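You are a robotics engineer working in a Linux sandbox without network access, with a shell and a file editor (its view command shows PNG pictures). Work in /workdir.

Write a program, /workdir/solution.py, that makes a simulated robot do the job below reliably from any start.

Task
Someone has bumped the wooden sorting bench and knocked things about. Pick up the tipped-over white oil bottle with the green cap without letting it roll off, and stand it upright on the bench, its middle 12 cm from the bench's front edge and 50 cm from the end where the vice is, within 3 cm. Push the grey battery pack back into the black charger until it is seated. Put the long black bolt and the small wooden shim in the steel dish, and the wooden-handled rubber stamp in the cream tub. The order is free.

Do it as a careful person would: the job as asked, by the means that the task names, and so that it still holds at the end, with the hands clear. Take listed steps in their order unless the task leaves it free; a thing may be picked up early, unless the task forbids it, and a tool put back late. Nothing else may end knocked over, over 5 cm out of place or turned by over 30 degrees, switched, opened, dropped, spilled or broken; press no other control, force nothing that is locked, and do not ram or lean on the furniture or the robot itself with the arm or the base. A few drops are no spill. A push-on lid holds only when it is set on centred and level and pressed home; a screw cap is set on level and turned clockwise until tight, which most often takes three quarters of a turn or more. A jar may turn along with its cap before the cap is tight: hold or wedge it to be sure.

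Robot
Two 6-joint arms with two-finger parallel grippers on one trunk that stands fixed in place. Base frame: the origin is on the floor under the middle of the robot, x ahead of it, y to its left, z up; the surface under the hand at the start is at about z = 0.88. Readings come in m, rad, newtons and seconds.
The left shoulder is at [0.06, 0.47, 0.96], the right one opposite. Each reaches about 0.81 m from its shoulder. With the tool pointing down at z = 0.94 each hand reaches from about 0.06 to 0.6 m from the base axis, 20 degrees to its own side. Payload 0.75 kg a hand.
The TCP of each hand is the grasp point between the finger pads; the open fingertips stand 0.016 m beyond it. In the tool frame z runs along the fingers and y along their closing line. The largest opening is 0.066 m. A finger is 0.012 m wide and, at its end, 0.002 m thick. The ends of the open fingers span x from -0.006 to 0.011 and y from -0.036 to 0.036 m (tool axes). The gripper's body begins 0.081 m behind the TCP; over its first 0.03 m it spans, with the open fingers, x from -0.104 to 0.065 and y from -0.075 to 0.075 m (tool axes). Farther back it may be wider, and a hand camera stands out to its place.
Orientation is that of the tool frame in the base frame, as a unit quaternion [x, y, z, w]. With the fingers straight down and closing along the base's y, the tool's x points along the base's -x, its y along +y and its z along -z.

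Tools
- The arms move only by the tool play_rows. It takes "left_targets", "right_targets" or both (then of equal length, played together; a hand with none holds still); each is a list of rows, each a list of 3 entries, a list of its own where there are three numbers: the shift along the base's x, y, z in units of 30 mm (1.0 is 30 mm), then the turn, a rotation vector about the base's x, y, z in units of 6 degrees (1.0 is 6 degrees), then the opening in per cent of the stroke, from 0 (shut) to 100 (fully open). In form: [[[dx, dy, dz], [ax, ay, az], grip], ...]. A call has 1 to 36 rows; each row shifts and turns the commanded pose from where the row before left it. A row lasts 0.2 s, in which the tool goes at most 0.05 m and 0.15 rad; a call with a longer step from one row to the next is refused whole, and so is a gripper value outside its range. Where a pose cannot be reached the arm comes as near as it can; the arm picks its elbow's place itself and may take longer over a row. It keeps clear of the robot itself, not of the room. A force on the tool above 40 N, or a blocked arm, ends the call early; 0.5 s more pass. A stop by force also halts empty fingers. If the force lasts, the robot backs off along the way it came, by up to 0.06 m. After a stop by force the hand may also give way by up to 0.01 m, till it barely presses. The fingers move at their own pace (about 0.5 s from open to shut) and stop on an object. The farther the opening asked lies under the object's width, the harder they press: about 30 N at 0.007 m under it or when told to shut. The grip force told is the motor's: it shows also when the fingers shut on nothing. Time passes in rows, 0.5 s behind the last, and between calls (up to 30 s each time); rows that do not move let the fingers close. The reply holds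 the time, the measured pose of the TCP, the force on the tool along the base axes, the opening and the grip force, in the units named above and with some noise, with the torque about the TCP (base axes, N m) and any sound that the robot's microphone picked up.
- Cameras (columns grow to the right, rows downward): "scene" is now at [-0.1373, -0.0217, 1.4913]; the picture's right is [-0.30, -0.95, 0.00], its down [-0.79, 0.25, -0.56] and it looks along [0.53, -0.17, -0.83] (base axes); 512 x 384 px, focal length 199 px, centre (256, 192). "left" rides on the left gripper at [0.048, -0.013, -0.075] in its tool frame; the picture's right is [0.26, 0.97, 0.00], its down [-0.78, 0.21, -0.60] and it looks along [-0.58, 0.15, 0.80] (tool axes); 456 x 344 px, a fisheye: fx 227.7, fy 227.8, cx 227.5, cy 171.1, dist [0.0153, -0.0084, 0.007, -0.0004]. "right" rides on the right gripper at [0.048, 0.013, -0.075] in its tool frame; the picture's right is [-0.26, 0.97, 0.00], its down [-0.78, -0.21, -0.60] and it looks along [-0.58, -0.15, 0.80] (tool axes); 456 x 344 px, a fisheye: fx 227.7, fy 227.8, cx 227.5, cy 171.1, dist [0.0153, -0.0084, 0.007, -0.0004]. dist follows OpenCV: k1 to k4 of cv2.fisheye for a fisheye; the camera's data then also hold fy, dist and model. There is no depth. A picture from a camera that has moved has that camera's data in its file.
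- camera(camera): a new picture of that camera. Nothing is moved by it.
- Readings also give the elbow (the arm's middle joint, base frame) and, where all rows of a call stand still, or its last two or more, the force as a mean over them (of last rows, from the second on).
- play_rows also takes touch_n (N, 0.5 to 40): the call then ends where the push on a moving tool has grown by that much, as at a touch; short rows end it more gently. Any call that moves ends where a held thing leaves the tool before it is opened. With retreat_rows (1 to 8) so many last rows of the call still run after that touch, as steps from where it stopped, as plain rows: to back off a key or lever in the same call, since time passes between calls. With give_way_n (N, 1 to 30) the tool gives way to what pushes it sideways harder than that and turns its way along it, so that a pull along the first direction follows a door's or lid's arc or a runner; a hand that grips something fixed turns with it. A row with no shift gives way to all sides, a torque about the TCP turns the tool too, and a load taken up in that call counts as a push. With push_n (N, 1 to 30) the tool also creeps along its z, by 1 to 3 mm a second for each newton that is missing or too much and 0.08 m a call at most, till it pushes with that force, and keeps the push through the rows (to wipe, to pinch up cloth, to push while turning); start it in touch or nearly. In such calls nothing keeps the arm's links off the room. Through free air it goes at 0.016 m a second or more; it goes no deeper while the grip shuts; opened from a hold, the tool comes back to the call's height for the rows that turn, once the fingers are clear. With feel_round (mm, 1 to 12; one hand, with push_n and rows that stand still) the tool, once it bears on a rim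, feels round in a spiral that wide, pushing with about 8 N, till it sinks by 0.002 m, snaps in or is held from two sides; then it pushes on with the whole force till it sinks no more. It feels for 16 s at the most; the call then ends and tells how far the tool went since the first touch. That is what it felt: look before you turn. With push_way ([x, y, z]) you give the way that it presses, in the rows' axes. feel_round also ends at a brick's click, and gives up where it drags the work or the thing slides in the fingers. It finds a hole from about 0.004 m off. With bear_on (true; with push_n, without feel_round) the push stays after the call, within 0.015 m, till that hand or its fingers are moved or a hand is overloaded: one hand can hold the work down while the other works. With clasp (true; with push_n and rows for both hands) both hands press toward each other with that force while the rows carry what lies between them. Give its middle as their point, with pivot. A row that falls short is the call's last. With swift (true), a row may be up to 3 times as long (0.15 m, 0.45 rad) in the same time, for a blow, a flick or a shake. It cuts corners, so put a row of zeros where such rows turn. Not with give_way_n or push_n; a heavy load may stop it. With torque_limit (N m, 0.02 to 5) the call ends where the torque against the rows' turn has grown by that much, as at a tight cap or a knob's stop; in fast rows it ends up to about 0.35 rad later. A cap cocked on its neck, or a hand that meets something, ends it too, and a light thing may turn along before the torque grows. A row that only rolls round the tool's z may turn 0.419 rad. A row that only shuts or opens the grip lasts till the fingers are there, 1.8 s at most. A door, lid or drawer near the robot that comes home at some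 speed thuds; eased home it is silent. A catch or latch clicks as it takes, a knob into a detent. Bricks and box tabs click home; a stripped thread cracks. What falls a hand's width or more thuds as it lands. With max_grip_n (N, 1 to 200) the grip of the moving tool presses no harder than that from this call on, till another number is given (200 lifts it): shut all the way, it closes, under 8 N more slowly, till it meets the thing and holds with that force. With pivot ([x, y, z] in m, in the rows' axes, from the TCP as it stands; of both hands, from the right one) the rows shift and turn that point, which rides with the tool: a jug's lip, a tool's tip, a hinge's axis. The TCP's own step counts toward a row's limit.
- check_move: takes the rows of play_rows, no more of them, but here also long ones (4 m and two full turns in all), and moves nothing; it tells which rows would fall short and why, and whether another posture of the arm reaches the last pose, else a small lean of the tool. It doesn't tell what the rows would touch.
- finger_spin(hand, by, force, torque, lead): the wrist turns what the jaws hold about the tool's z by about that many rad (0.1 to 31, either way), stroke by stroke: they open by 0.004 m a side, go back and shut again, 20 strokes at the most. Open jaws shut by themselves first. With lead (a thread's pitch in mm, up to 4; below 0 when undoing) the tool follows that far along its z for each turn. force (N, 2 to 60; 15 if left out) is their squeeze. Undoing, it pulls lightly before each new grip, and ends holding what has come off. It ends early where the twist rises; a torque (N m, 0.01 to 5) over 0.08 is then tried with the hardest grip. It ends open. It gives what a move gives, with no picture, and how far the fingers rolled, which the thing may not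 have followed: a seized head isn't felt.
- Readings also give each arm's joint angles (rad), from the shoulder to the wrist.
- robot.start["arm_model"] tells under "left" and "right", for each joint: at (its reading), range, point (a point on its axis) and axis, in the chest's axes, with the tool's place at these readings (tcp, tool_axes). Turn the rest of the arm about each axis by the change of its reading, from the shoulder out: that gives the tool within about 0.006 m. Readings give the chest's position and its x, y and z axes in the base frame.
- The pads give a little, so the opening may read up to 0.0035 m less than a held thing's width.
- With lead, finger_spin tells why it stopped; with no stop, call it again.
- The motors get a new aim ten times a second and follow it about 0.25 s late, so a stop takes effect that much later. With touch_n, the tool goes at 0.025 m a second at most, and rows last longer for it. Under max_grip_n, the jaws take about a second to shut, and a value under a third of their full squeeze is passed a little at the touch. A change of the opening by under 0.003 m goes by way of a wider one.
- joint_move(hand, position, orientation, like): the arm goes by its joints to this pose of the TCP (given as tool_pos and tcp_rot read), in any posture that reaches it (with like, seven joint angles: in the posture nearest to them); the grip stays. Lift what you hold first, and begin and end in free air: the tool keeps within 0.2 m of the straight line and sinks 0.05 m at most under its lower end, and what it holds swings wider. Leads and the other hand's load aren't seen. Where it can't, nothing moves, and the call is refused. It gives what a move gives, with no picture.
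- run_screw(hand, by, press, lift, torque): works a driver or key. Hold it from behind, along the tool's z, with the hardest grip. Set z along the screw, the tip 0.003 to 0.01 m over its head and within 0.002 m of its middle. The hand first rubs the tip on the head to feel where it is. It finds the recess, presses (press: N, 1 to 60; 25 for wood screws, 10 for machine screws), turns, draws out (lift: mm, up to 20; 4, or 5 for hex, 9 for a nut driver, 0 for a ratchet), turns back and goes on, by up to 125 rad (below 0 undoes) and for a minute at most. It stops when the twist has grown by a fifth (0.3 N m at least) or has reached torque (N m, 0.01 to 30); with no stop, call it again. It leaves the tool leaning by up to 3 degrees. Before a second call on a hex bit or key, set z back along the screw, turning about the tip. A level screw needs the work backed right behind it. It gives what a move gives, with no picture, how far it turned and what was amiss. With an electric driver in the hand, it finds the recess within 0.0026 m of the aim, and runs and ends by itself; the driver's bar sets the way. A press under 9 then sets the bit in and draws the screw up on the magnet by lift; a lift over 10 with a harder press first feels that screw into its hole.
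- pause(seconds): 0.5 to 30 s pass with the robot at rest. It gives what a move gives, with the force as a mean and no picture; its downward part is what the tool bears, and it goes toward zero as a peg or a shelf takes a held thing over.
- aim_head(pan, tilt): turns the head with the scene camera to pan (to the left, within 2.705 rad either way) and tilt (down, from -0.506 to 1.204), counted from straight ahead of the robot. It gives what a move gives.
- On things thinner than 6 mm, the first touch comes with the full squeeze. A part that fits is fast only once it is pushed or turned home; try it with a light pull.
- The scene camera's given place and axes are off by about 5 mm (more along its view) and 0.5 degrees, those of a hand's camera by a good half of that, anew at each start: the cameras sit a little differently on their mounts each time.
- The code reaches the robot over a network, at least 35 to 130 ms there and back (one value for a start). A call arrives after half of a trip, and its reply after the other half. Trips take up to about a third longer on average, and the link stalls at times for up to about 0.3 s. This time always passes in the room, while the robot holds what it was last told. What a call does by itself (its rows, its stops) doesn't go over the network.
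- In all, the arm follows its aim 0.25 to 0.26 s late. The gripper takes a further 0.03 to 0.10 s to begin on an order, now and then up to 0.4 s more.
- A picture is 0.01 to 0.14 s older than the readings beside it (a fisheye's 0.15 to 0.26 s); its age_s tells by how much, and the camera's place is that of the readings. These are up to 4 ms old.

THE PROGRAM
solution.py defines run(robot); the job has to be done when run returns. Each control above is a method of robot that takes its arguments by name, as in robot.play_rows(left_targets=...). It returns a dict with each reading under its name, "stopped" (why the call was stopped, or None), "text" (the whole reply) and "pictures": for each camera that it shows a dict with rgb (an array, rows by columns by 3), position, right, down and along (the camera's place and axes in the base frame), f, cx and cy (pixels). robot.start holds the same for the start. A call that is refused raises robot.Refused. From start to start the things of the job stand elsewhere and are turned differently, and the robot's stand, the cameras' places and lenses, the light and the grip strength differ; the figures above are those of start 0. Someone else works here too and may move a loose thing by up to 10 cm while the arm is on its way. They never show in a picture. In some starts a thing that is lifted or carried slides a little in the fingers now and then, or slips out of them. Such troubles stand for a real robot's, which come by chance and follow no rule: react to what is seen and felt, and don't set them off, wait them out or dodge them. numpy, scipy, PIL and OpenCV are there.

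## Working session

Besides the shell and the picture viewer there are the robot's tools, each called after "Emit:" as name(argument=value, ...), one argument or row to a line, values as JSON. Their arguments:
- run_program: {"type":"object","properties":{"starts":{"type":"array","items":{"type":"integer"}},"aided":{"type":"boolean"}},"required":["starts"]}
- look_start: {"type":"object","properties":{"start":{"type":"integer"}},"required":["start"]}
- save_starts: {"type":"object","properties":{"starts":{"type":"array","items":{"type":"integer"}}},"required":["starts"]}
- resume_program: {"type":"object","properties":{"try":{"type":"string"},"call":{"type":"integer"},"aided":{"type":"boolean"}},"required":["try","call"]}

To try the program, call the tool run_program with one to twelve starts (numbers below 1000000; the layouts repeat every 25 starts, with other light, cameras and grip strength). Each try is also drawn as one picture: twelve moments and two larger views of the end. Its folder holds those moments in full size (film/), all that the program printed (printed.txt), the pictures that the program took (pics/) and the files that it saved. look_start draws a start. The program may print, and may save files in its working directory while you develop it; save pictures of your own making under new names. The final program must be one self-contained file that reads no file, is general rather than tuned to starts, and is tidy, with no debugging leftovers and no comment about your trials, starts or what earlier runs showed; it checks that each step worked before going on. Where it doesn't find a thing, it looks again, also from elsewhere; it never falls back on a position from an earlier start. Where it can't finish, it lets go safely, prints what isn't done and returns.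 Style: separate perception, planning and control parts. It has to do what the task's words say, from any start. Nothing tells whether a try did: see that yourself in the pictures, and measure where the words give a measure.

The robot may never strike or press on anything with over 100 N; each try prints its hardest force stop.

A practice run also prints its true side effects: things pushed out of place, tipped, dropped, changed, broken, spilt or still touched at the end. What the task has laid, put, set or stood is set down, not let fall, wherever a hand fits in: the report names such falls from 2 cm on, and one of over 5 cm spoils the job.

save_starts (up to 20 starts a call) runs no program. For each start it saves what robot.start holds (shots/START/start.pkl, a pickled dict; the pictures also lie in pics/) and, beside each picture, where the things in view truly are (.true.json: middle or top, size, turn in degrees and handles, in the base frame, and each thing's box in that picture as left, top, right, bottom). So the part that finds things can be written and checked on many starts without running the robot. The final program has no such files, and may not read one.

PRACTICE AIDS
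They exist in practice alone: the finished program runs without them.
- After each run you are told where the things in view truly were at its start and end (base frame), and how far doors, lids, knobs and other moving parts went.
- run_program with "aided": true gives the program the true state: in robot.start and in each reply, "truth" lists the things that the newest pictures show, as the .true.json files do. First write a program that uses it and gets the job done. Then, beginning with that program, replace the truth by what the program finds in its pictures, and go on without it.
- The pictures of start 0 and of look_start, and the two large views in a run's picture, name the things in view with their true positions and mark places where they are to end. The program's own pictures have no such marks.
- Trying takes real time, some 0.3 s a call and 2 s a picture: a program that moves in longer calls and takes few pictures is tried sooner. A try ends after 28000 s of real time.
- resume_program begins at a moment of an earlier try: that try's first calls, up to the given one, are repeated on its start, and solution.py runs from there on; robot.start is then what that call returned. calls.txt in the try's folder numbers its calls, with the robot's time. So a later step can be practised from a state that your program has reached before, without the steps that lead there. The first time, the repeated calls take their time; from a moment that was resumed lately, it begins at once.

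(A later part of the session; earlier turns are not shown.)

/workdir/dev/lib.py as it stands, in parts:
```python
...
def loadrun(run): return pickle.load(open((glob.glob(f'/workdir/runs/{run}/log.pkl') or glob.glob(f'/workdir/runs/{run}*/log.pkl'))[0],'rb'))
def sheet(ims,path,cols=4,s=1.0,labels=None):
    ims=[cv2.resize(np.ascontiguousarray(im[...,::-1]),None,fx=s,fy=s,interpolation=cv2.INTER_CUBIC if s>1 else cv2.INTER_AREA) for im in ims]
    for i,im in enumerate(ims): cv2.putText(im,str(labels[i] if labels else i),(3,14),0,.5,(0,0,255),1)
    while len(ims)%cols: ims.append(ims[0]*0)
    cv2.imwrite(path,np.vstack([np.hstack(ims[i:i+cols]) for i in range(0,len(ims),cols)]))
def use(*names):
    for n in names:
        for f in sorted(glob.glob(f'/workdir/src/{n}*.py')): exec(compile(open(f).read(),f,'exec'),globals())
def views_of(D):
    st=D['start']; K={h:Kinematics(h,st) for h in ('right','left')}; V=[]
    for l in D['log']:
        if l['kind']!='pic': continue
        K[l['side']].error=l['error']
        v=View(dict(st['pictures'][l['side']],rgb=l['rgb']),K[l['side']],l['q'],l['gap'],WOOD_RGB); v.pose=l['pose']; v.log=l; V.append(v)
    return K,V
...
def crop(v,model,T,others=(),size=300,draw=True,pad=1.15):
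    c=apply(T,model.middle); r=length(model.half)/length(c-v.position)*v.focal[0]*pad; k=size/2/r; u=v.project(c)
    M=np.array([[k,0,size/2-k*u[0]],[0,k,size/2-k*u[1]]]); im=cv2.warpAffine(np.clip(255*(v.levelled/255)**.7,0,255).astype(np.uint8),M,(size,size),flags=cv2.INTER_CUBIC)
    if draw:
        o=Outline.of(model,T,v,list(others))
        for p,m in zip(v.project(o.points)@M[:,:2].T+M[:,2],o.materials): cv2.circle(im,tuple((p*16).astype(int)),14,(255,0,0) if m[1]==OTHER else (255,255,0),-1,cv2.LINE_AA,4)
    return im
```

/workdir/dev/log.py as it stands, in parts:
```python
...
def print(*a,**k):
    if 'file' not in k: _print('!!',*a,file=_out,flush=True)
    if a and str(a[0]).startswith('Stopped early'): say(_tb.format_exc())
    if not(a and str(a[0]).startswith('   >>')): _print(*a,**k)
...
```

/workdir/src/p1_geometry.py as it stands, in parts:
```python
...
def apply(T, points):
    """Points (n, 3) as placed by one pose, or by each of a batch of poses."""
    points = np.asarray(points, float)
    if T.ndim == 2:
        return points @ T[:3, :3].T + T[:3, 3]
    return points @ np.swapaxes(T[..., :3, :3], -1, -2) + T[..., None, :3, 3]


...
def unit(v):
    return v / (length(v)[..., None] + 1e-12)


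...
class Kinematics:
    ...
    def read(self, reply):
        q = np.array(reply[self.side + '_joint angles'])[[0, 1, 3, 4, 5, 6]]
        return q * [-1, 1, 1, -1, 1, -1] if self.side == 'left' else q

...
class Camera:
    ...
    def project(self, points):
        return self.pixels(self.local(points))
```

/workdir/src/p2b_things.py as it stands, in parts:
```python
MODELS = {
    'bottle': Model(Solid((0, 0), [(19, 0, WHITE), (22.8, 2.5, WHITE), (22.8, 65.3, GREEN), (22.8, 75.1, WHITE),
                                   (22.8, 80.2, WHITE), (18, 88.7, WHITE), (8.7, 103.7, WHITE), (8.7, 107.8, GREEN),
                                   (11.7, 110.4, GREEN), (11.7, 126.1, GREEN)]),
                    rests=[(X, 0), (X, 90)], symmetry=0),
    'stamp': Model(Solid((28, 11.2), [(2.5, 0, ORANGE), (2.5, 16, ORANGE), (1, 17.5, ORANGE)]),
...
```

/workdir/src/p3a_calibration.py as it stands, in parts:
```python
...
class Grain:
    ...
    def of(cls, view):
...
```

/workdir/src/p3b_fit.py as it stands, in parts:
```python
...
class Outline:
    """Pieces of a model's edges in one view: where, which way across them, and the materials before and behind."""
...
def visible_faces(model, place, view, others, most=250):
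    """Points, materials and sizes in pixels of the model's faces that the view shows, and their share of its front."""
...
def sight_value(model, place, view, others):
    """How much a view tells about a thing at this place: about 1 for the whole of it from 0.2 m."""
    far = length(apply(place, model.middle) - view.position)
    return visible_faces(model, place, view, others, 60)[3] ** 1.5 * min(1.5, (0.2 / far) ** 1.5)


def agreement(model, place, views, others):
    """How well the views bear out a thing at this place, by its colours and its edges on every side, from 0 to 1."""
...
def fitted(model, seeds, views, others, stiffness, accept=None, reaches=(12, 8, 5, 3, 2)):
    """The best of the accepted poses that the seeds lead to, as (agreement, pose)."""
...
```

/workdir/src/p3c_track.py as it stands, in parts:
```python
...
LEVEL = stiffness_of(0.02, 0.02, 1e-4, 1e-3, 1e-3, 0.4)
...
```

View /workdir/runs/015_start10/film.png

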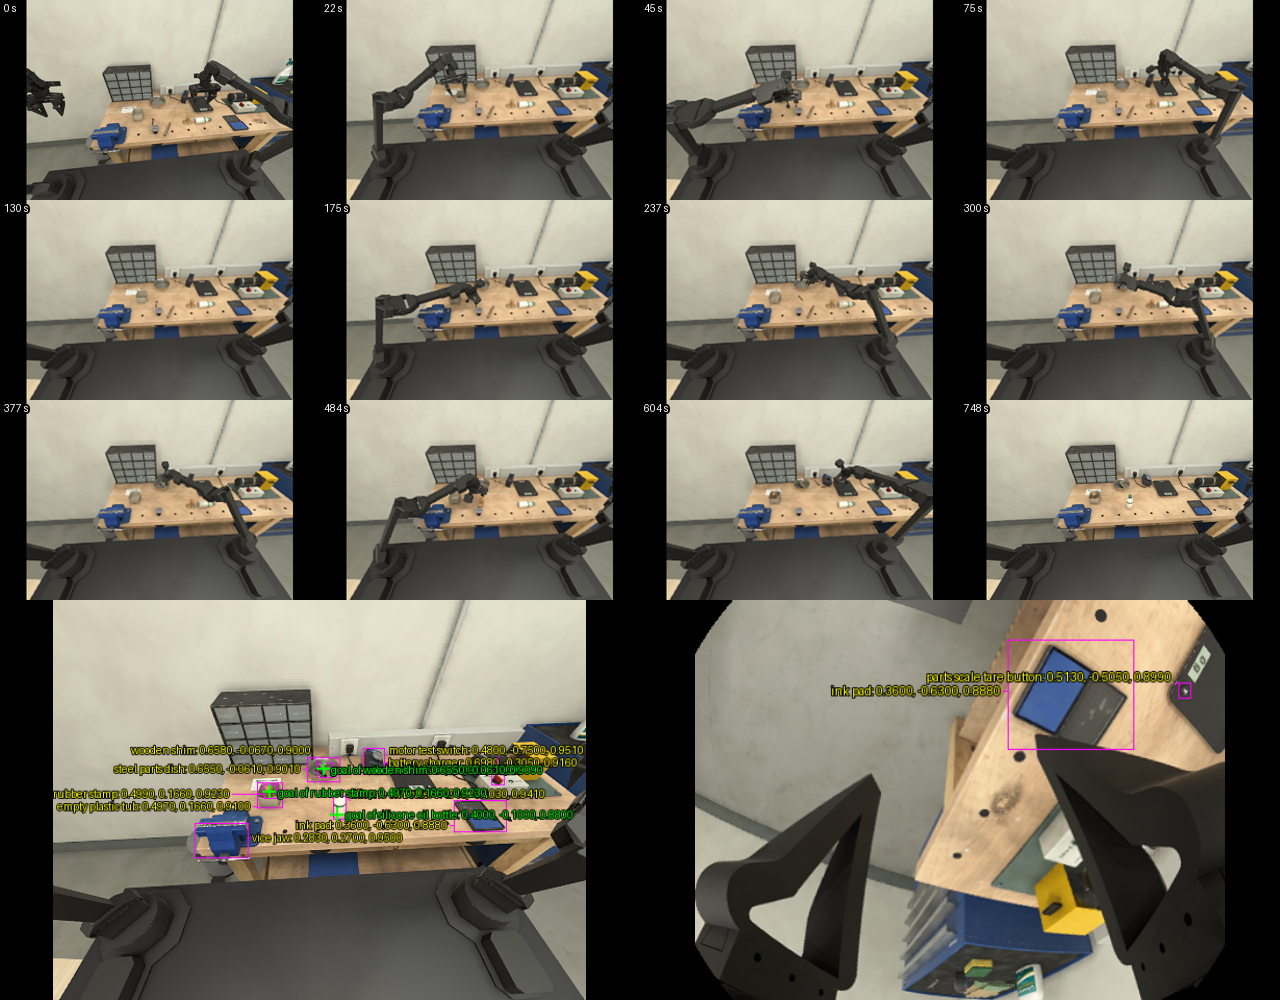

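```bash
cd /workdir; cat dev/show.py; grep -n "look #\|inspect\|pick\|carry\|release\|seat\|probe" runs/015_start4/trace.txt | sed -n '48,75p' | cut -c1-170; K=1 C=3 python3 dev/show.py 015_start4 51,52,53,54,57,59 charger
```

```text
# usage: show.py run idx,idx,... [draw names] 
exec(open('/workdir/dev/lib.py').read()); use('p0','p1','p2','p3','p4')
D=loadrun(sys.argv[1]); idx=[int(i) for i in sys.argv[2].split(',')]; names=sys.argv[3].split(',') if len(sys.argv)>3 else []
P=[l for l in D['log'] if l['kind']=='pic']; K,V=views_of(dict(D,log=[P[i] for i in idx])); ims=[]; k=float(os.environ.get('K',1.4))
for v in V:
    im=cv2.resize(np.clip(255*(v.levelled/255)**.8,0,255).astype(np.uint8),None,fx=k,fy=k,interpolation=cv2.INTER_CUBIC); l=v.log; poses=dict(l.get('poses',{}))
    if l.get('held'): poses[l['held'][0]]=v.tool@l['held'][1]
    for n in names:
        if n in poses:
            o=Outline.of(MODELS[n],poses[n],v,[(MODELS[m],p) for m,p in poses.items() if m!=n])
            for p in (v.project(o.points)+.5)*k-.5: cv2.circle(im,tuple((p*16).astype(int)),14,(255,0,0),-1,cv2.LINE_AA,4)
    ims.append(im)
sheet(ims,'tmp/s.png',cols=int(os.environ.get('C',2)),labels=idx)
77:   look #49 corr [ 0.2  0.2  0.7 -0.6 -0.4  0.7]
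78:   look #50 corr [ 0.   0.1 -0.1  2.5 -0.7  3.7]
82:[137 t=307] inspect charger right
83:   look #51 corr [-0.5 -0.6  0.7 -0.4 -0.8 -1.1]
84:   look #52 corr [ 0.  0.  0.  0.  0. -0.]
88:[141 t=317] pick right
89:   look #53 corr [-0.7 -0.5  0.2 -0.6 -1.7 -2.5] charger 2.8 (0.79)
90:   look #54 corr [-0.1 -0.3  0.3 -1.1 -0.1 -2. ] charger 0.7 (0.65)
92:   look #55 corr [ 0.1  0.3 -0.1  0.1  0.1 -1.1]
93:[153 t=339] carry right
95:   look #56 corr [-0.6 -0.9 -0.4 -0.4  2.   0.1]
97:   look #57 corr [ 0.  0.  0.  0. -0.  0.]
99:   look #58 corr [-0.8 -1.1 -0.3 -0.9 -1.5 -2.8]
100:[161 t=357] release right
101:   look #59 corr [-0.1 -0.  -0.3 -0.4 -0.3 -0.5]
102:   look #60 corr [0. 0. 0. 0. 0. 0.]
103:   look #61 corr [ 0.1 -0.3 -0.1 -0.2 -1.4 -0.2]
104:   look #62 corr [-0.4 -0.3  0.1  1.  -0.2 -1.4]
106:[172 t=384] inspect charger right
107:   look #63 corr [-0.3 -0.8  0.5 -0.3 -2.7 -2.5]
108:   look #64 corr [-0.7  0.3 -0.8  2.9  1.2 -1.8]
114:[176 t=396] inspect bottle right
115:   look #65 corr [ 0.2  0.3  0.1 -1.5 -0.9 -0.1]
116:   look #66 corr [-0.2 -0.4  0.  -1.6 -0.7  0.2]
120:[180 t=408] pick right
121:   look #67 corr [-0.7  1.   0.3  2.4  0.7 -1. ] bottle 0.4 (0.86)
122:   look #68 corr [-0.7  0.7  0.2  1.5 -0.3 -0.5] bottle 0.4 (0.78)
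124:   look #69 corr [ 0.   0.3  0.5  0.5 -2.2 -0.1]
```

View /workdir/tmp/s.png

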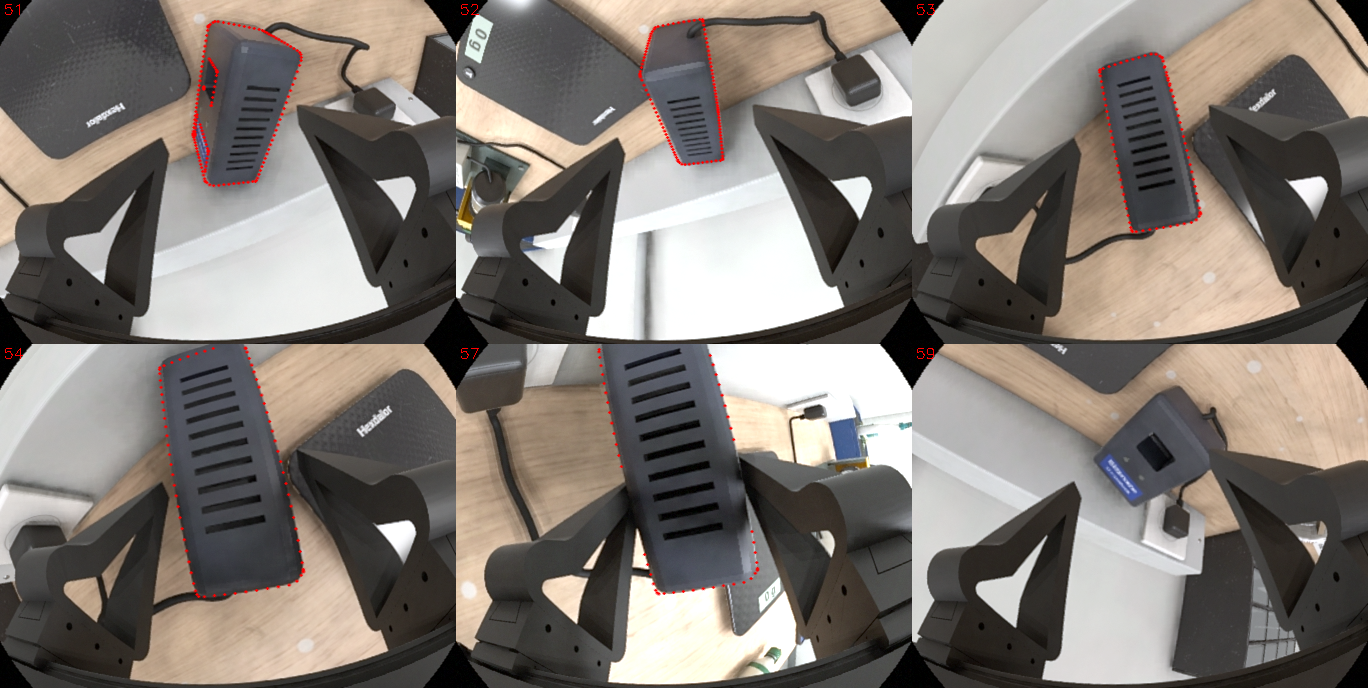

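```bash
cd /workdir; awk '/plan charger/{f=1} f' runs/015_start10/trace.txt | grep -v "] plan" | cut -c1-190 | head -70; K=1 C=3 python3 dev/show.py 015_start10 80,82,84,87,90,99 charger,battery
```

```text
   plan charger right  cost 3.1 tilt 40 59 q2 0.99 0.95 open 66
[217 t=536] inspect charger right
   look #77 corr [-0.1 -0.6  0.1 -0.2 -1.8 -2.5]
   look #78 corr [-0.4 -0.5 -0.6  0.2 -0.7  0.4]
   confirm charger 0.9 mm score 0.74
   plan charger right  cost 3.0 tilt 40 59 q2 0.98 0.94 open 66
[222 t=546] pick right
   look #79 corr [-0.3  0.  -0.1 -0.5 -1.9 -0.2] charger 0.9 (0.84)
   look #80 corr [ 0.2 -0.2 -0.1 -0.9 -0.3 -0.1] charger 1.1 (0.73)
   held charger score 0.57  gap 47.8
   look #81 corr [ 0.4  0.4  0.1  1.1 -1.  -0.4]
[230 t=562] carry right
   held charger score 0.61  gap 47.8
   look #82 corr [-0.3 -0.6  0.6 -2.9 -3.5 -4.7]
   held charger score 0.49  gap 47.8
   look #83 corr [ 0.2 -0.6  0.  -2.7 -4.1 -5.5]
[237 t=577] release right
   look #84 corr [-0.2 -0.1 -0.3  2.8 -1.1 -0.1]
   look #85 corr [-0.  0.  0. -0. -0.  0.]
   look #86 corr [ 0.3 -0.9 -0.6 -1.2 -3.5 -0.9]
   look #87 corr [ 0.5  0.   0.5 -0.5 -2.7 -1.4]
   search 4 False {'charger': ([0.697, -0.304, 0.918], 0.8)}
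[248 t=604] inspect charger right
   look #88 corr [ 0.7 -1.4  0.4 -3.7 -3.7 -1.9]
   look #89 corr [ 0.1 -0.4  0.  -2.3  1.8 -4.5]
   confirm charger 0.5 mm score 0.74
   plan battery right  cost 1.1 tilt 20 30 q2 1.28 0.92 open 66
[252 t=613] inspect charger right
   look #90 corr [ 0.7 -0.2  0.7 -0.3 -4.1 -1.3]
   look #91 corr [-0.4  0.5  0.7 -0.7 -1.4  0.1]
   look #92 corr [-0.9  0.1 -0.9 -0.   1.3  0.7]
   confirm charger 0.5 mm score 0.75
[258 t=623] inspect battery right
   look #93 corr [-0.5 -0.1 -0.8 -0.5  1.7  3.7]
   look #94 corr [ 0.2 -0.9 -0.7 -1.8 -0.  -1.2]
   confirm battery 0.2 mm score 0.68
   plan battery right  cost 1.2 tilt 20 29 q2 1.28 0.90 open 66
[262 t=634] pick right
   look #95 corr [-0.3  0.1 -0.6  0.3  0.   1.3] battery 0.7 (0.83)
   look #96 corr [ 0.9  1.1  0.2  3.6 -2.6  0.6] battery 1.0 (0.79)
   held battery score 0.59  gap 49.5
   look #97 corr [-0.3  0.3  0.1 -0.3 -1.4  1.6]
[271 t=650] seat charger right
[271 t=650] carry charger right
   held battery score 0.39  gap 49.5
   look #98 corr [-0.2 -0.3 -0.3  0.6 -0.7 -0.9] charger 0.8 (0.96)
   held battery score 0.35  gap 49.5
   look #99 corr [-0.3 -0.5 -0.3 -3.8 -0.9  1.1] charger 0.3 (0.90)
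!!    >> probe [0. 0.] [-0.8  1.3 22.2] [-0.3  0.2 15.7]
   <284 play_rows> None | ['heard: snap']
[285 t=674] release right
[287 t=678] inspect battery right
   look #100 corr [-0.  -0.5 -0.7 -1.3  1.4 -0.5]
   look #101 corr [ 0.  0.  0. -0. -0.  0.]
   confirm battery 4.1 mm score 0.80
   plan bottle right  cost 1.0 tilt 45 45 q2 2.10 1.58 open 66
[292 t=689] inspect bottle right
   look #102 corr [-0.3 -0.9 -0.2  0.9 -0.  -1.3]
   look #103 corr [ 1.  -0.4  0.4  0.4 -4.5 -1.5]
   confirm bottle 0.3 mm score 0.79
   plan bottle right  cost 1.0 tilt 45 45 q2 2.10 1.91 open 66
[296 t=698] pick right
   look #104 corr [ 0.   0.2  0.   1.3  0.3 -1.7] bottle 0.4 (0.84)
   look #105 corr [-0.5  0.5  0.4  1.6  0.2  0.7] bottle 0.1 (0.74)
   held bottle score 0.62  gap 43.8
   look #106 corr [ 0.2  0.1  0.3  1.5 -1.7  0.5]
[305 t=714] carry right
   held bottle score 0.38  gap 43.8
   look #107 corr [ 0.9 -0.   0.1  1.9 -1.4 -1.2]
   held bottle score 0.51  gap 43.8
```

View /workdir/tmp/s.png

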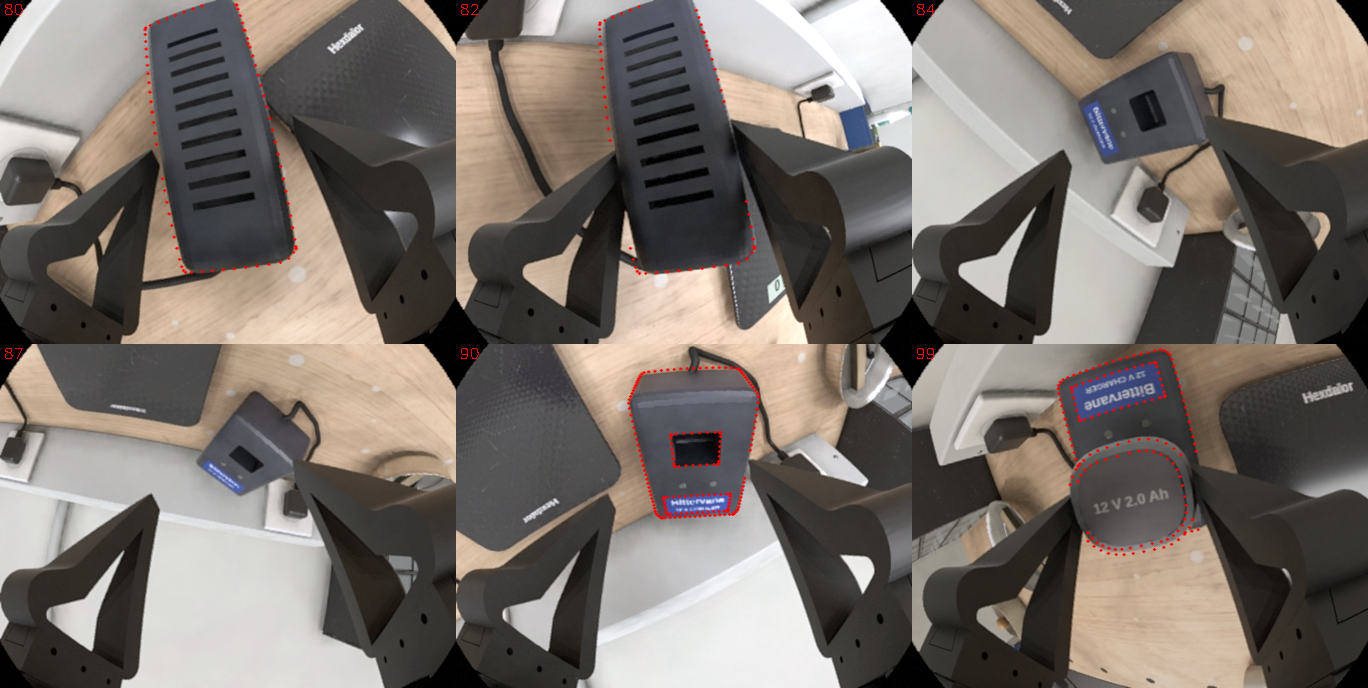

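```bash
cd /workdir; awk '/inspect stamp/{f=1} f' runs/015_start6/trace.txt | grep -v "] plan" | cut -c1-170 | head -60
```

```text
[247 t=669] inspect stamp right
   look #97 corr [ 0.1 -0.1  0.4 -1.   0.6  2.3]
   look #98 corr [-0.6 -0.4  0.1  1.   0.3  0.2]
   confirm stamp 1.2 mm score 0.78
   plan stamp right RELAY cost 0.6 tilt 15 14 q2 1.10 1.00 open 53
[251 t=682] pick right
   look #99 corr [-0.1 -0.2  0.6 -0.   0.2 -0.2] stamp 0.8 (0.67)
   look #100 corr [-0.3 -0.5  0.2 -0.8  2.  -1.4] stamp 1.7 (0.73)
   held stamp score 0.70  gap 29.3
   look #101 corr [-0.5 -0.2 -0.2  0.6  1.4 -0.4]
[261 t=701] carry right
   held stamp score 0.74  gap 29.3
   look #102 corr [ 0.6 -0.4  0.8  0.6 -1.9 -2.1]
   held stamp score 0.72  gap 29.3
   look #103 corr [-0.   0.4  0.9  0.3 -2.6  0.3]
[268 t=719] release right
   plan stamp left  cost 0.4 tilt 30 30 q2 1.01 1.42 open 53
[272 t=734] inspect tub left
   look #104 corr [ 0.1 -0.2  0.3 -0.8 -1.6 -0.4]
   look #105 corr [-0.8 -0.1 -0.3  0.2 -0.7 -2.3]
   confirm tub 1.6 mm score 0.71
[277 t=745] inspect stamp left
   look #106 corr [-0.5  0.   0.8 -2.3  0.2  0.9]
   look #107 corr [ 0.1 -0.   0.7 -1.1  0.5  0. ]
   confirm stamp 2.4 mm score 0.80
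   plan stamp left  cost 0.4 tilt 30 30 q2 1.00 1.10 open 53
[281 t=754] pick left
   look #108 corr [-0.4 -0.3  1.1 -2.5 -0.2 -0. ] stamp 0.5 (0.77)
   look #109 corr [-0.4 -0.8  0.4 -1.8  0.6 -0.1] stamp 1.0 (0.80)
   held stamp score 0.74  gap 29.8
   look #110 corr [-0.4 -0.3  0.8 -2.5 -0.1  1.1]
[290 t=767] carry tub left
   held stamp score 0.63  gap 29.8
   look #111 corr [-0.2 -0.4  0.9 -0.9 -1.9 -1.4] tub 1.8 (0.69)
[296 t=784] release left
[298 t=788] inspect stamp left
   look #112 corr [-0.5 -0.4 -0.5  0.6  0.6 -0.6]
   look #113 corr [-0.4 -0.2 -0.5 -0.   2.2 -1.8]
   confirm stamp 1.1 mm score 0.75
   plan battery right  cost 1.4 tilt 50 47 q2 1.51 1.06 open 66
[304 t=803] inspect charger right
   look #114 corr [-0.6 -0.1 -0.1 -1.1 -1.8 -2.2]
   look #115 corr [-0.6 -0.4 -0.4  0.1  1.5 -0.3]
   look #116 corr [-0.6 -0.1  0.2  1.   1.8 -0.2]
   confirm charger 2.7 mm score 0.78
[311 t=818] inspect battery right
   look #117 corr [-0.6 -0.3  0.3  1.2 -1.1  0.4]
   look #118 corr [-0.3 -0.2  0.3 -3.  -0.  -1. ]
   confirm battery 0.3 mm score 0.71
   plan battery right  cost 1.4 tilt 50 49 q2 1.51 1.12 open 66
[315 t=828] pick right
   look #119 corr [ 0.2 -0.3 -0.1  1.6 -1.8 -4.4] battery 1.0 (0.82)
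   look #120 corr [ 0.5 -0.2  0.6 -0.1 -3.  -4.7] battery 0.5 (0.80)
   held battery score 0.74  gap 44.3
   look #121 corr [ 0.4 -0.3  0.7 -0.6 -3.  -1.5]
[324 t=846] seat charger right
[324 t=846] carry charger right
   held battery score 0.70  gap 44.3
   look #122 corr [-0.6  0.  -0.4  2.7 -0.2 -3. ] charger 3.0 (0.97)
   held battery score 0.52  gap 44.3
```

```bash
cd /workdir; grep -n "LOST\|search\|!!" runs/015_start6/trace.txt | cut -c1-330 | head -30; sed -n 2p runs/015_start6/trace.txt | cut -c200-
```

```text
2:   search 20 True {'bottle': ([0.44, -0.337, 0.902], 0.74), 'stamp': ([0.447, -0.219, 0.918], 0.72), 'shim': ([0.445, -0.115, 0.89], 0.74), 'bolt': ([0.48, 0.045, 0.884], 0.84), 'battery': ([0.387, 0.03, 0.906], 0.64), 'charger': ([0.691, -0.198, 0.904], 0.79), 'tub': ([0.468, 0.179, 0.909], 0.72), 'dish': ([0.643, -0.015, 0.9
61:   look #42 corr [-0.1  0.6  0.3 -1.5  0.2  1.8] LOST stamp shim 2.1 (0.79)
62:!! Starting the step afresh: the stamp is not where it was.
68:   search 4 False {'stamp': ([0.446, -0.219, 0.918], 0.72)}
83:   look #52 corr [-0.2 -0.5  0.2 -1.8  1.   0.3] LOST stamp shim 1.4 (0.81)
84:!! Starting the step afresh: the stamp is not where it was.
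90:   search 4 False {'stamp': ([0.446, -0.219, 0.918], 0.64)}
105:   look #62 corr [-0.6 -0.2  0.2 -1.8  1.1 -0.8] LOST stamp shim 1.0 (0.77)
106:!! Starting the step afresh: the stamp is not where it was.
112:   search 4 False {'stamp': ([0.446, -0.219, 0.918], 0.71)}
127:   look #72 corr [ 0.5  0.3 -0.4 -1.4  1.   1.9] LOST stamp shim 1.5 (0.74)
128:!! Starting the step afresh: the stamp is not where it was.
134:   search 4 False {'stamp': ([0.447, -0.219, 0.918], 0.63)}
149:   look #82 corr [-0.1  0.5  0.   0.9  1.1  2.1] LOST stamp shim 1.3 (0.79)
150:!! Starting the step afresh: the stamp is not where it was.
156:   search 4 False {'stamp': ([0.447, -0.219, 0.918], 0.71)}
254:!!    >> probe [0. 0.] [-0.4 -0.5 23.7] [ 0.4 -0.2 16. ]
.03, 0.906], 0.64), 'charger': ([0.691, -0.198, 0.904], 0.79), 'tub': ([0.468, 0.179, 0.909], 0.72), 'dish': ([0.643, -0.015, 0.901], 0.59)}
```

```bash
cd /workdir; cat dev/lib.py; cat > dev/t_abs.py <<'E'
exec(open('/workdir/dev/lib.py').read()); use('p0','p1','p2','p3','p4')
D=loadrun(sys.argv[1]); idx=[int(i) for i in sys.argv[2].split(',')]; n=sys.argv[3]
P=[l for l in D['log'] if l['kind']=='pic']; K,V=views_of(dict(D,log=[P[i] for i in idx])); ims=[]; k=1.4
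for i,v in zip(idx,V):
    poses=P[i-1]['poses']; others=[(MODELS[m],p) for m,p in poses.items() if m!=n]; m=MODELS[n]
    print(i,'sight %.2f'%sight_value(m,poses[n],v,others),'share %.2f'%visible_faces(m,poses[n],v,others)[3],'agree %.2f'%agreement(m,poses[n],[v],others),'fit %.2f'%fitted(m,[poses[n]],[v],others,LEVEL,reaches=(8,5,3,2,1.5))[0])
    im=cv2.resize(np.clip(255*(v.levelled/255)**.8,0,255).astype(np.uint8),None,fx=k,fy=k,interpolation=cv2.INTER_CUBIC)
    o=Outline.of(m,poses[n],v,others)
    for p in (v.project(o.points)+.5)*k-.5: cv2.circle(im,tuple((p*16).astype(int)),14,(255,0,0),-1,cv2.LINE_AA,4)
    ims.append(im)
sheet(ims,'tmp/s.png',cols=2,labels=idx)
E
python3 dev/t_abs.py 015_start6 42,52 stamp; sed -n 1,95p src/p3a_calibration.py
```

```text
import sys,pickle,time,glob,os
os.chdir('/workdir')
import numpy as np, cv2
np.set_printoptions(precision=2,suppress=True,linewidth=220)
def loadrun(run): return pickle.load(open((glob.glob(f'/workdir/runs/{run}/log.pkl') or glob.glob(f'/workdir/runs/{run}*/log.pkl'))[0],'rb'))
def sheet(ims,path,cols=4,s=1.0,labels=None):
    ims=[cv2.resize(np.ascontiguousarray(im[...,::-1]),None,fx=s,fy=s,interpolation=cv2.INTER_CUBIC if s>1 else cv2.INTER_AREA) for im in ims]
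    for i,im in enumerate(ims): cv2.putText(im,str(labels[i] if labels else i),(3,14),0,.5,(0,0,255),1)
    while len(ims)%cols: ims.append(ims[0]*0)
    cv2.imwrite(path,np.vstack([np.hstack(ims[i:i+cols]) for i in range(0,len(ims),cols)]))
def use(*names):
    for n in names:
        for f in sorted(glob.glob(f'/workdir/src/{n}*.py')): exec(compile(open(f).read(),f,'exec'),globals())
def views_of(D):
    st=D['start']; K={h:Kinematics(h,st) for h in ('right','left')}; V=[]
    for l in D['log']:
        if l['kind']!='pic': continue
        K[l['side']].error=l['error']
        v=View(dict(st['pictures'][l['side']],rgb=l['rgb']),K[l['side']],l['q'],l['gap'],WOOD_RGB); v.pose=l['pose']; v.log=l; V.append(v)
    return K,V
def wire(im,v,T,s,col=(0,255,0),k=1):
    lo,hi=s.middle-s.half,s.middle+s.half; C=np.c_[tuple(grid(*zip(lo,hi)))]
    for a in range(8):
        for b in range(a):
            if bin(a^b).count('1')==1:
                P=apply(T,np.linspace(C[a],C[b],30)); P=P[v.local(P)[:,2]>0.02]
                if len(P)>1: cv2.polylines(im,[((v.project(P)+.5)*k).astype(np.int32)],False,col,1,cv2.LINE_AA)

def crop(v,model,T,others=(),size=300,draw=True,pad=1.15):
    c=apply(T,model.middle); r=length(model.half)/length(c-v.position)*v.focal[0]*pad; k=size/2/r; u=v.project(c)
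    M=np.array([[k,0,size/2-k*u[0]],[0,k,size/2-k*u[1]]]); im=cv2.warpAffine(np.clip(255*(v.levelled/255)**.7,0,255).astype(np.uint8),M,(size,size),flags=cv2.INTER_CUBIC)
    if draw:
        o=Outline.of(model,T,v,list(others))
        for p,m in zip(v.project(o.points)@M[:,:2].T+M[:,2],o.materials): cv2.circle(im,tuple((p*16).astype(int)),14,(255,0,0) if m[1]==OTHER else (255,255,0),-1,cv2.LINE_AA,4)
    return im
42 sight 0.60 share 0.54 agree 0.17 fit 0.22
52 sight 0.43 share 0.48 agree 0.21 fit 0.21
# ======================================================================================
# Perception: pictures, calibration and the bench
# ======================================================================================

BENCH_Z = 0.88
WOOD_RGB = np.array([190, 160, 132], np.float32)

# Each material's log_colour where the bench shows as WOOD_RGB: lit, shaded, and the spread of brightness, warmth and tint.
COLOURS = {
    WOOD: ((5.24, 0.157, 0.167), (5.02, 0.171, 0.190), (0.07, 0.013, 0.016)),
    WHITE: ((5.48, 0.010, 0.035), (4.90, 0.095, 0.120), (0.11, 0.024, 0.024)),
    GREEN: ((4.80, -0.45, 0.270), (4.30, -0.40, 0.260), (0.16, 0.075, 0.140)),
    ORANGE: ((4.95, 0.245, 0.350), (4.30, 0.340, 0.460), (0.13, 0.035, 0.045)),
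    OLIVE: ((4.85, 0.135, 0.188), (4.00, 0.215, 0.275), (0.09, 0.019, 0.019)),
    BLACK: ((3.90, 0.130, 0.110), (2.90, 0.030, -0.02), (0.28, 0.095, 0.065)),
    GREY: ((5.05, -0.015, -0.05), (4.45, 0.070, 0.055), (0.19, 0.024, 0.021)),
    PLATE: ((5.10, 0.015, -0.05), (4.55, 0.015, -0.055), (0.16, 0.018, 0.020)),
    CREAM: ((5.00, 0.060, 0.110), (4.15, 0.100, 0.150), (0.15, 0.026, 0.022)),
    STEEL: ((5.15, 0.020, 0.045), (4.35, 0.025, 0.050), (0.16, 0.020, 0.022)),
    SLATE: ((4.35, -0.035, -0.115), (3.75, 0.110, 0.040), (0.21, 0.042, 0.028)),
    BLUE: ((5.15, -0.07, -0.250), (4.40, -0.26, -0.690), (0.16, 0.050, 0.075)),
}
# What else a picture may show, and how often: the bench lit and in shadow, grey things, and anything at all.
BACKDROP = [(2.0, COLOURS[WOOD]), (0.25, ((4.95, 0.174, 0.193), (4.55, 0.180, 0.195), (0.11, 0.018, 0.018))),
            (0.2, ((5.2, 0.04, 0.05), (4.5, 0.04, 0.02), (0.3, 0.07, 0.05))),
            (0.2, ((5.0, 0.05, 0.05), (3.6, 0.05, 0.05), (0.6, 0.25, 0.25)))]


def log_colour(rgb):
    """Per pixel: log brightness, log red over green and log green over blue."""
    c = np.log(rgb.astype(np.float32) + 8)
    return np.stack([c.mean(-1), c[..., 0] - c[..., 1], c[..., 1] - c[..., 2]], -1)


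class Palette:
    """A table of how likely each colour is to be each material rather than backdrop, from 0 to 255."""

    LOW, STEP, SIZE = np.array([2.1, -0.8, -0.9]), np.array([0.07, 0.014, 0.014]), (56, 96, 112)

    def __init__(self):
        colours = (np.stack(grid(*map(np.arange, self.SIZE))).T * self.STEP + self.LOW).astype(np.float32)
        backdrop = sum(share * self._density(colours, *colour) for share, colour in BACKDROP)
        self.table = np.zeros((OTHER + 1, len(colours)), np.uint8)
        for material, colour in COLOURS.items():
            self.table[material] = 255 / (1 + backdrop / self._density(colours, *colour))

    @staticmethod
    def _density(colours, lit, shaded, spread):
        axes = np.array([[1, 0, 0], [0, 0.5, -1], [0, 0.5, 1]]) / spread
        off, way = (colours - np.float32(lit)) @ np.float32(axes), np.float32(np.subtract(shaded, lit) @ axes)
        off -= np.clip(off @ way / (way @ way), 0, 1)[:, None] * way
        return (1 + np.einsum('ij,ij->i', off, off) / 8) ** -5.5 / (np.prod(spread) * (1 + length(way) / 2.5))

    def entries(self, levelled):
        """Each pixel's place in the table."""
        cells = np.round((log_colour(cv2.GaussianBlur(levelled, (0, 0), 0.7)) - self.LOW) / self.STEP).astype(int)
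        return np.ravel_multi_index(np.moveaxis(cells, -1, 0), self.SIZE, 'clip').astype(np.float32)


PALETTE = Palette()


def wood_colour(rgb):
    """The commonest warm, bright colour among the given pixels, or None if there is little of it."""
    colour = log_colour(rgb)
    warm = (colour[:, 0] > 4.2) & (colour[:, 1] > 0.08) & (colour[:, 2] > 0.08)
    if warm.sum() < 1500:
        return None
    return np.median(rgb[length((colour - np.median(colour[warm], 0)) / [0.4, 0.08, 0.08]) < 1.5], 0)


def wood_mask(levelled):
    """Bare bench in a picture that is levelled to show it as WOOD_RGB."""
    off = log_colour(cv2.GaussianBlur(levelled, (0, 0), 1.0)) - log_colour(WOOD_RGB)
    mask = (length(off[..., 1:]) < 0.10) & (np.abs(off[..., 0]) < 0.5)
    _, labels, stats, _ = cv2.connectedComponentsWithStats((~mask).astype(np.uint8))
    stain = (stats[labels, cv2.CC_STAT_AREA] < 120) & (off[..., 0] > -0.1)
    return (mask | stain).astype(np.uint8)


class View(Camera):
    """A hand camera's picture, with the posture that it was taken in.

    usual_wood is the colour that this camera has so far shown for the bench; it serves where little is in sight.
    """

    def __init__(self, picture, kin, q, gap, usual_wood):
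        super().__init__(picture, kin.camera(q))
        self.kin, self.q, self.gap, self.rgb = kin, q, gap, picture['rgb']
        self.clear = clear_pixels(self, kin.lens(), gap)
        self.wood_rgb = wood_colour(self.rgb[self.clear > 0][::4])
        if self.wood_rgb is None:
            self.wood_rgb = usual_wood
        self.levelled = self.rgb * (WOOD_RGB / self.wood_rgb).astype(np.float32)
        self.wood = cv2.erode(wood_mask(self.levelled) & self.clear, np.ones((5, 5)))
```

View /workdir/tmp/s.png

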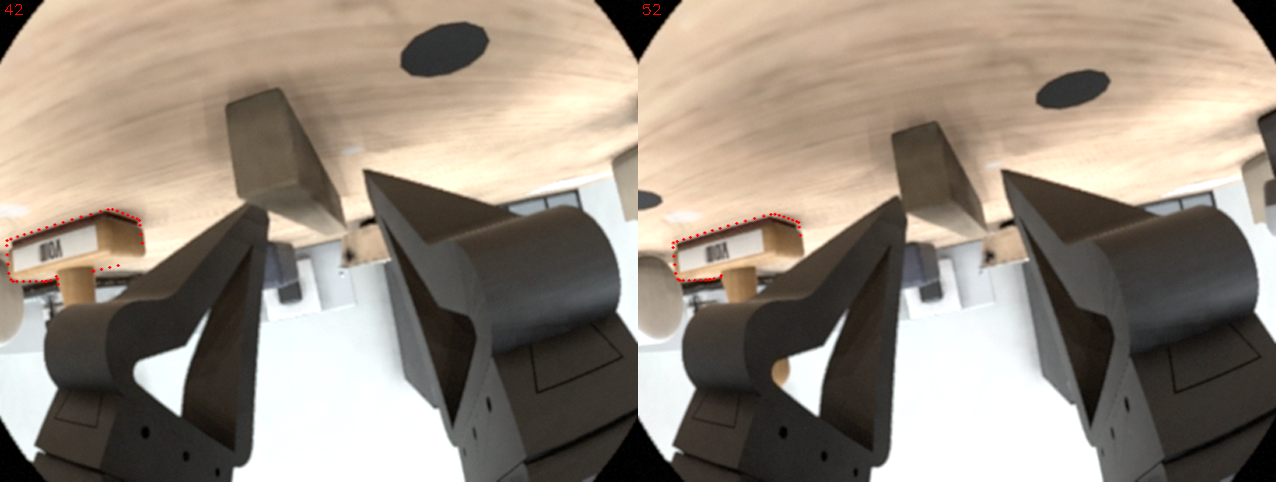

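```bash
cd /workdir; cat > dev/t_sides.py <<'E'
exec(open('/workdir/dev/lib.py').read()); use('p0','p1','p2','p3','p4')
n=sys.argv[1]; m=MODELS[n]; C=[]
for run in sys.argv[2:]:
    D=loadrun(run); P=[l for l in D['log'] if l['kind']=='pic' and n in l.get('poses',{}) and not l['held0']]
    K,V=views_of(dict(D,log=P))
    for v in V:
        T=v.log['poses'][n]; others=[(MODELS[k],p) for k,p in v.log['poses'].items() if k!=n]
        s=sight_value(m,T,v,others); d=unit(v.position-apply(T,m.middle))
        if s>.45 and d[2]<.8: C.append((np.degrees(np.arctan2(d[1],d[0])),crop(v,m,T,others,220,False)))
C.sort(key=lambda c:c[0]); C=[C[int(i)] for i in np.linspace(0,len(C)-1,12)]
sheet([c[1] for c in C],'tmp/s.png',cols=6,labels=[int(c[0]) for c in C])
E
python3 dev/t_sides.py stamp 015_start6 015_start8 015_start9 015_start12
```

```text
(no output)
```

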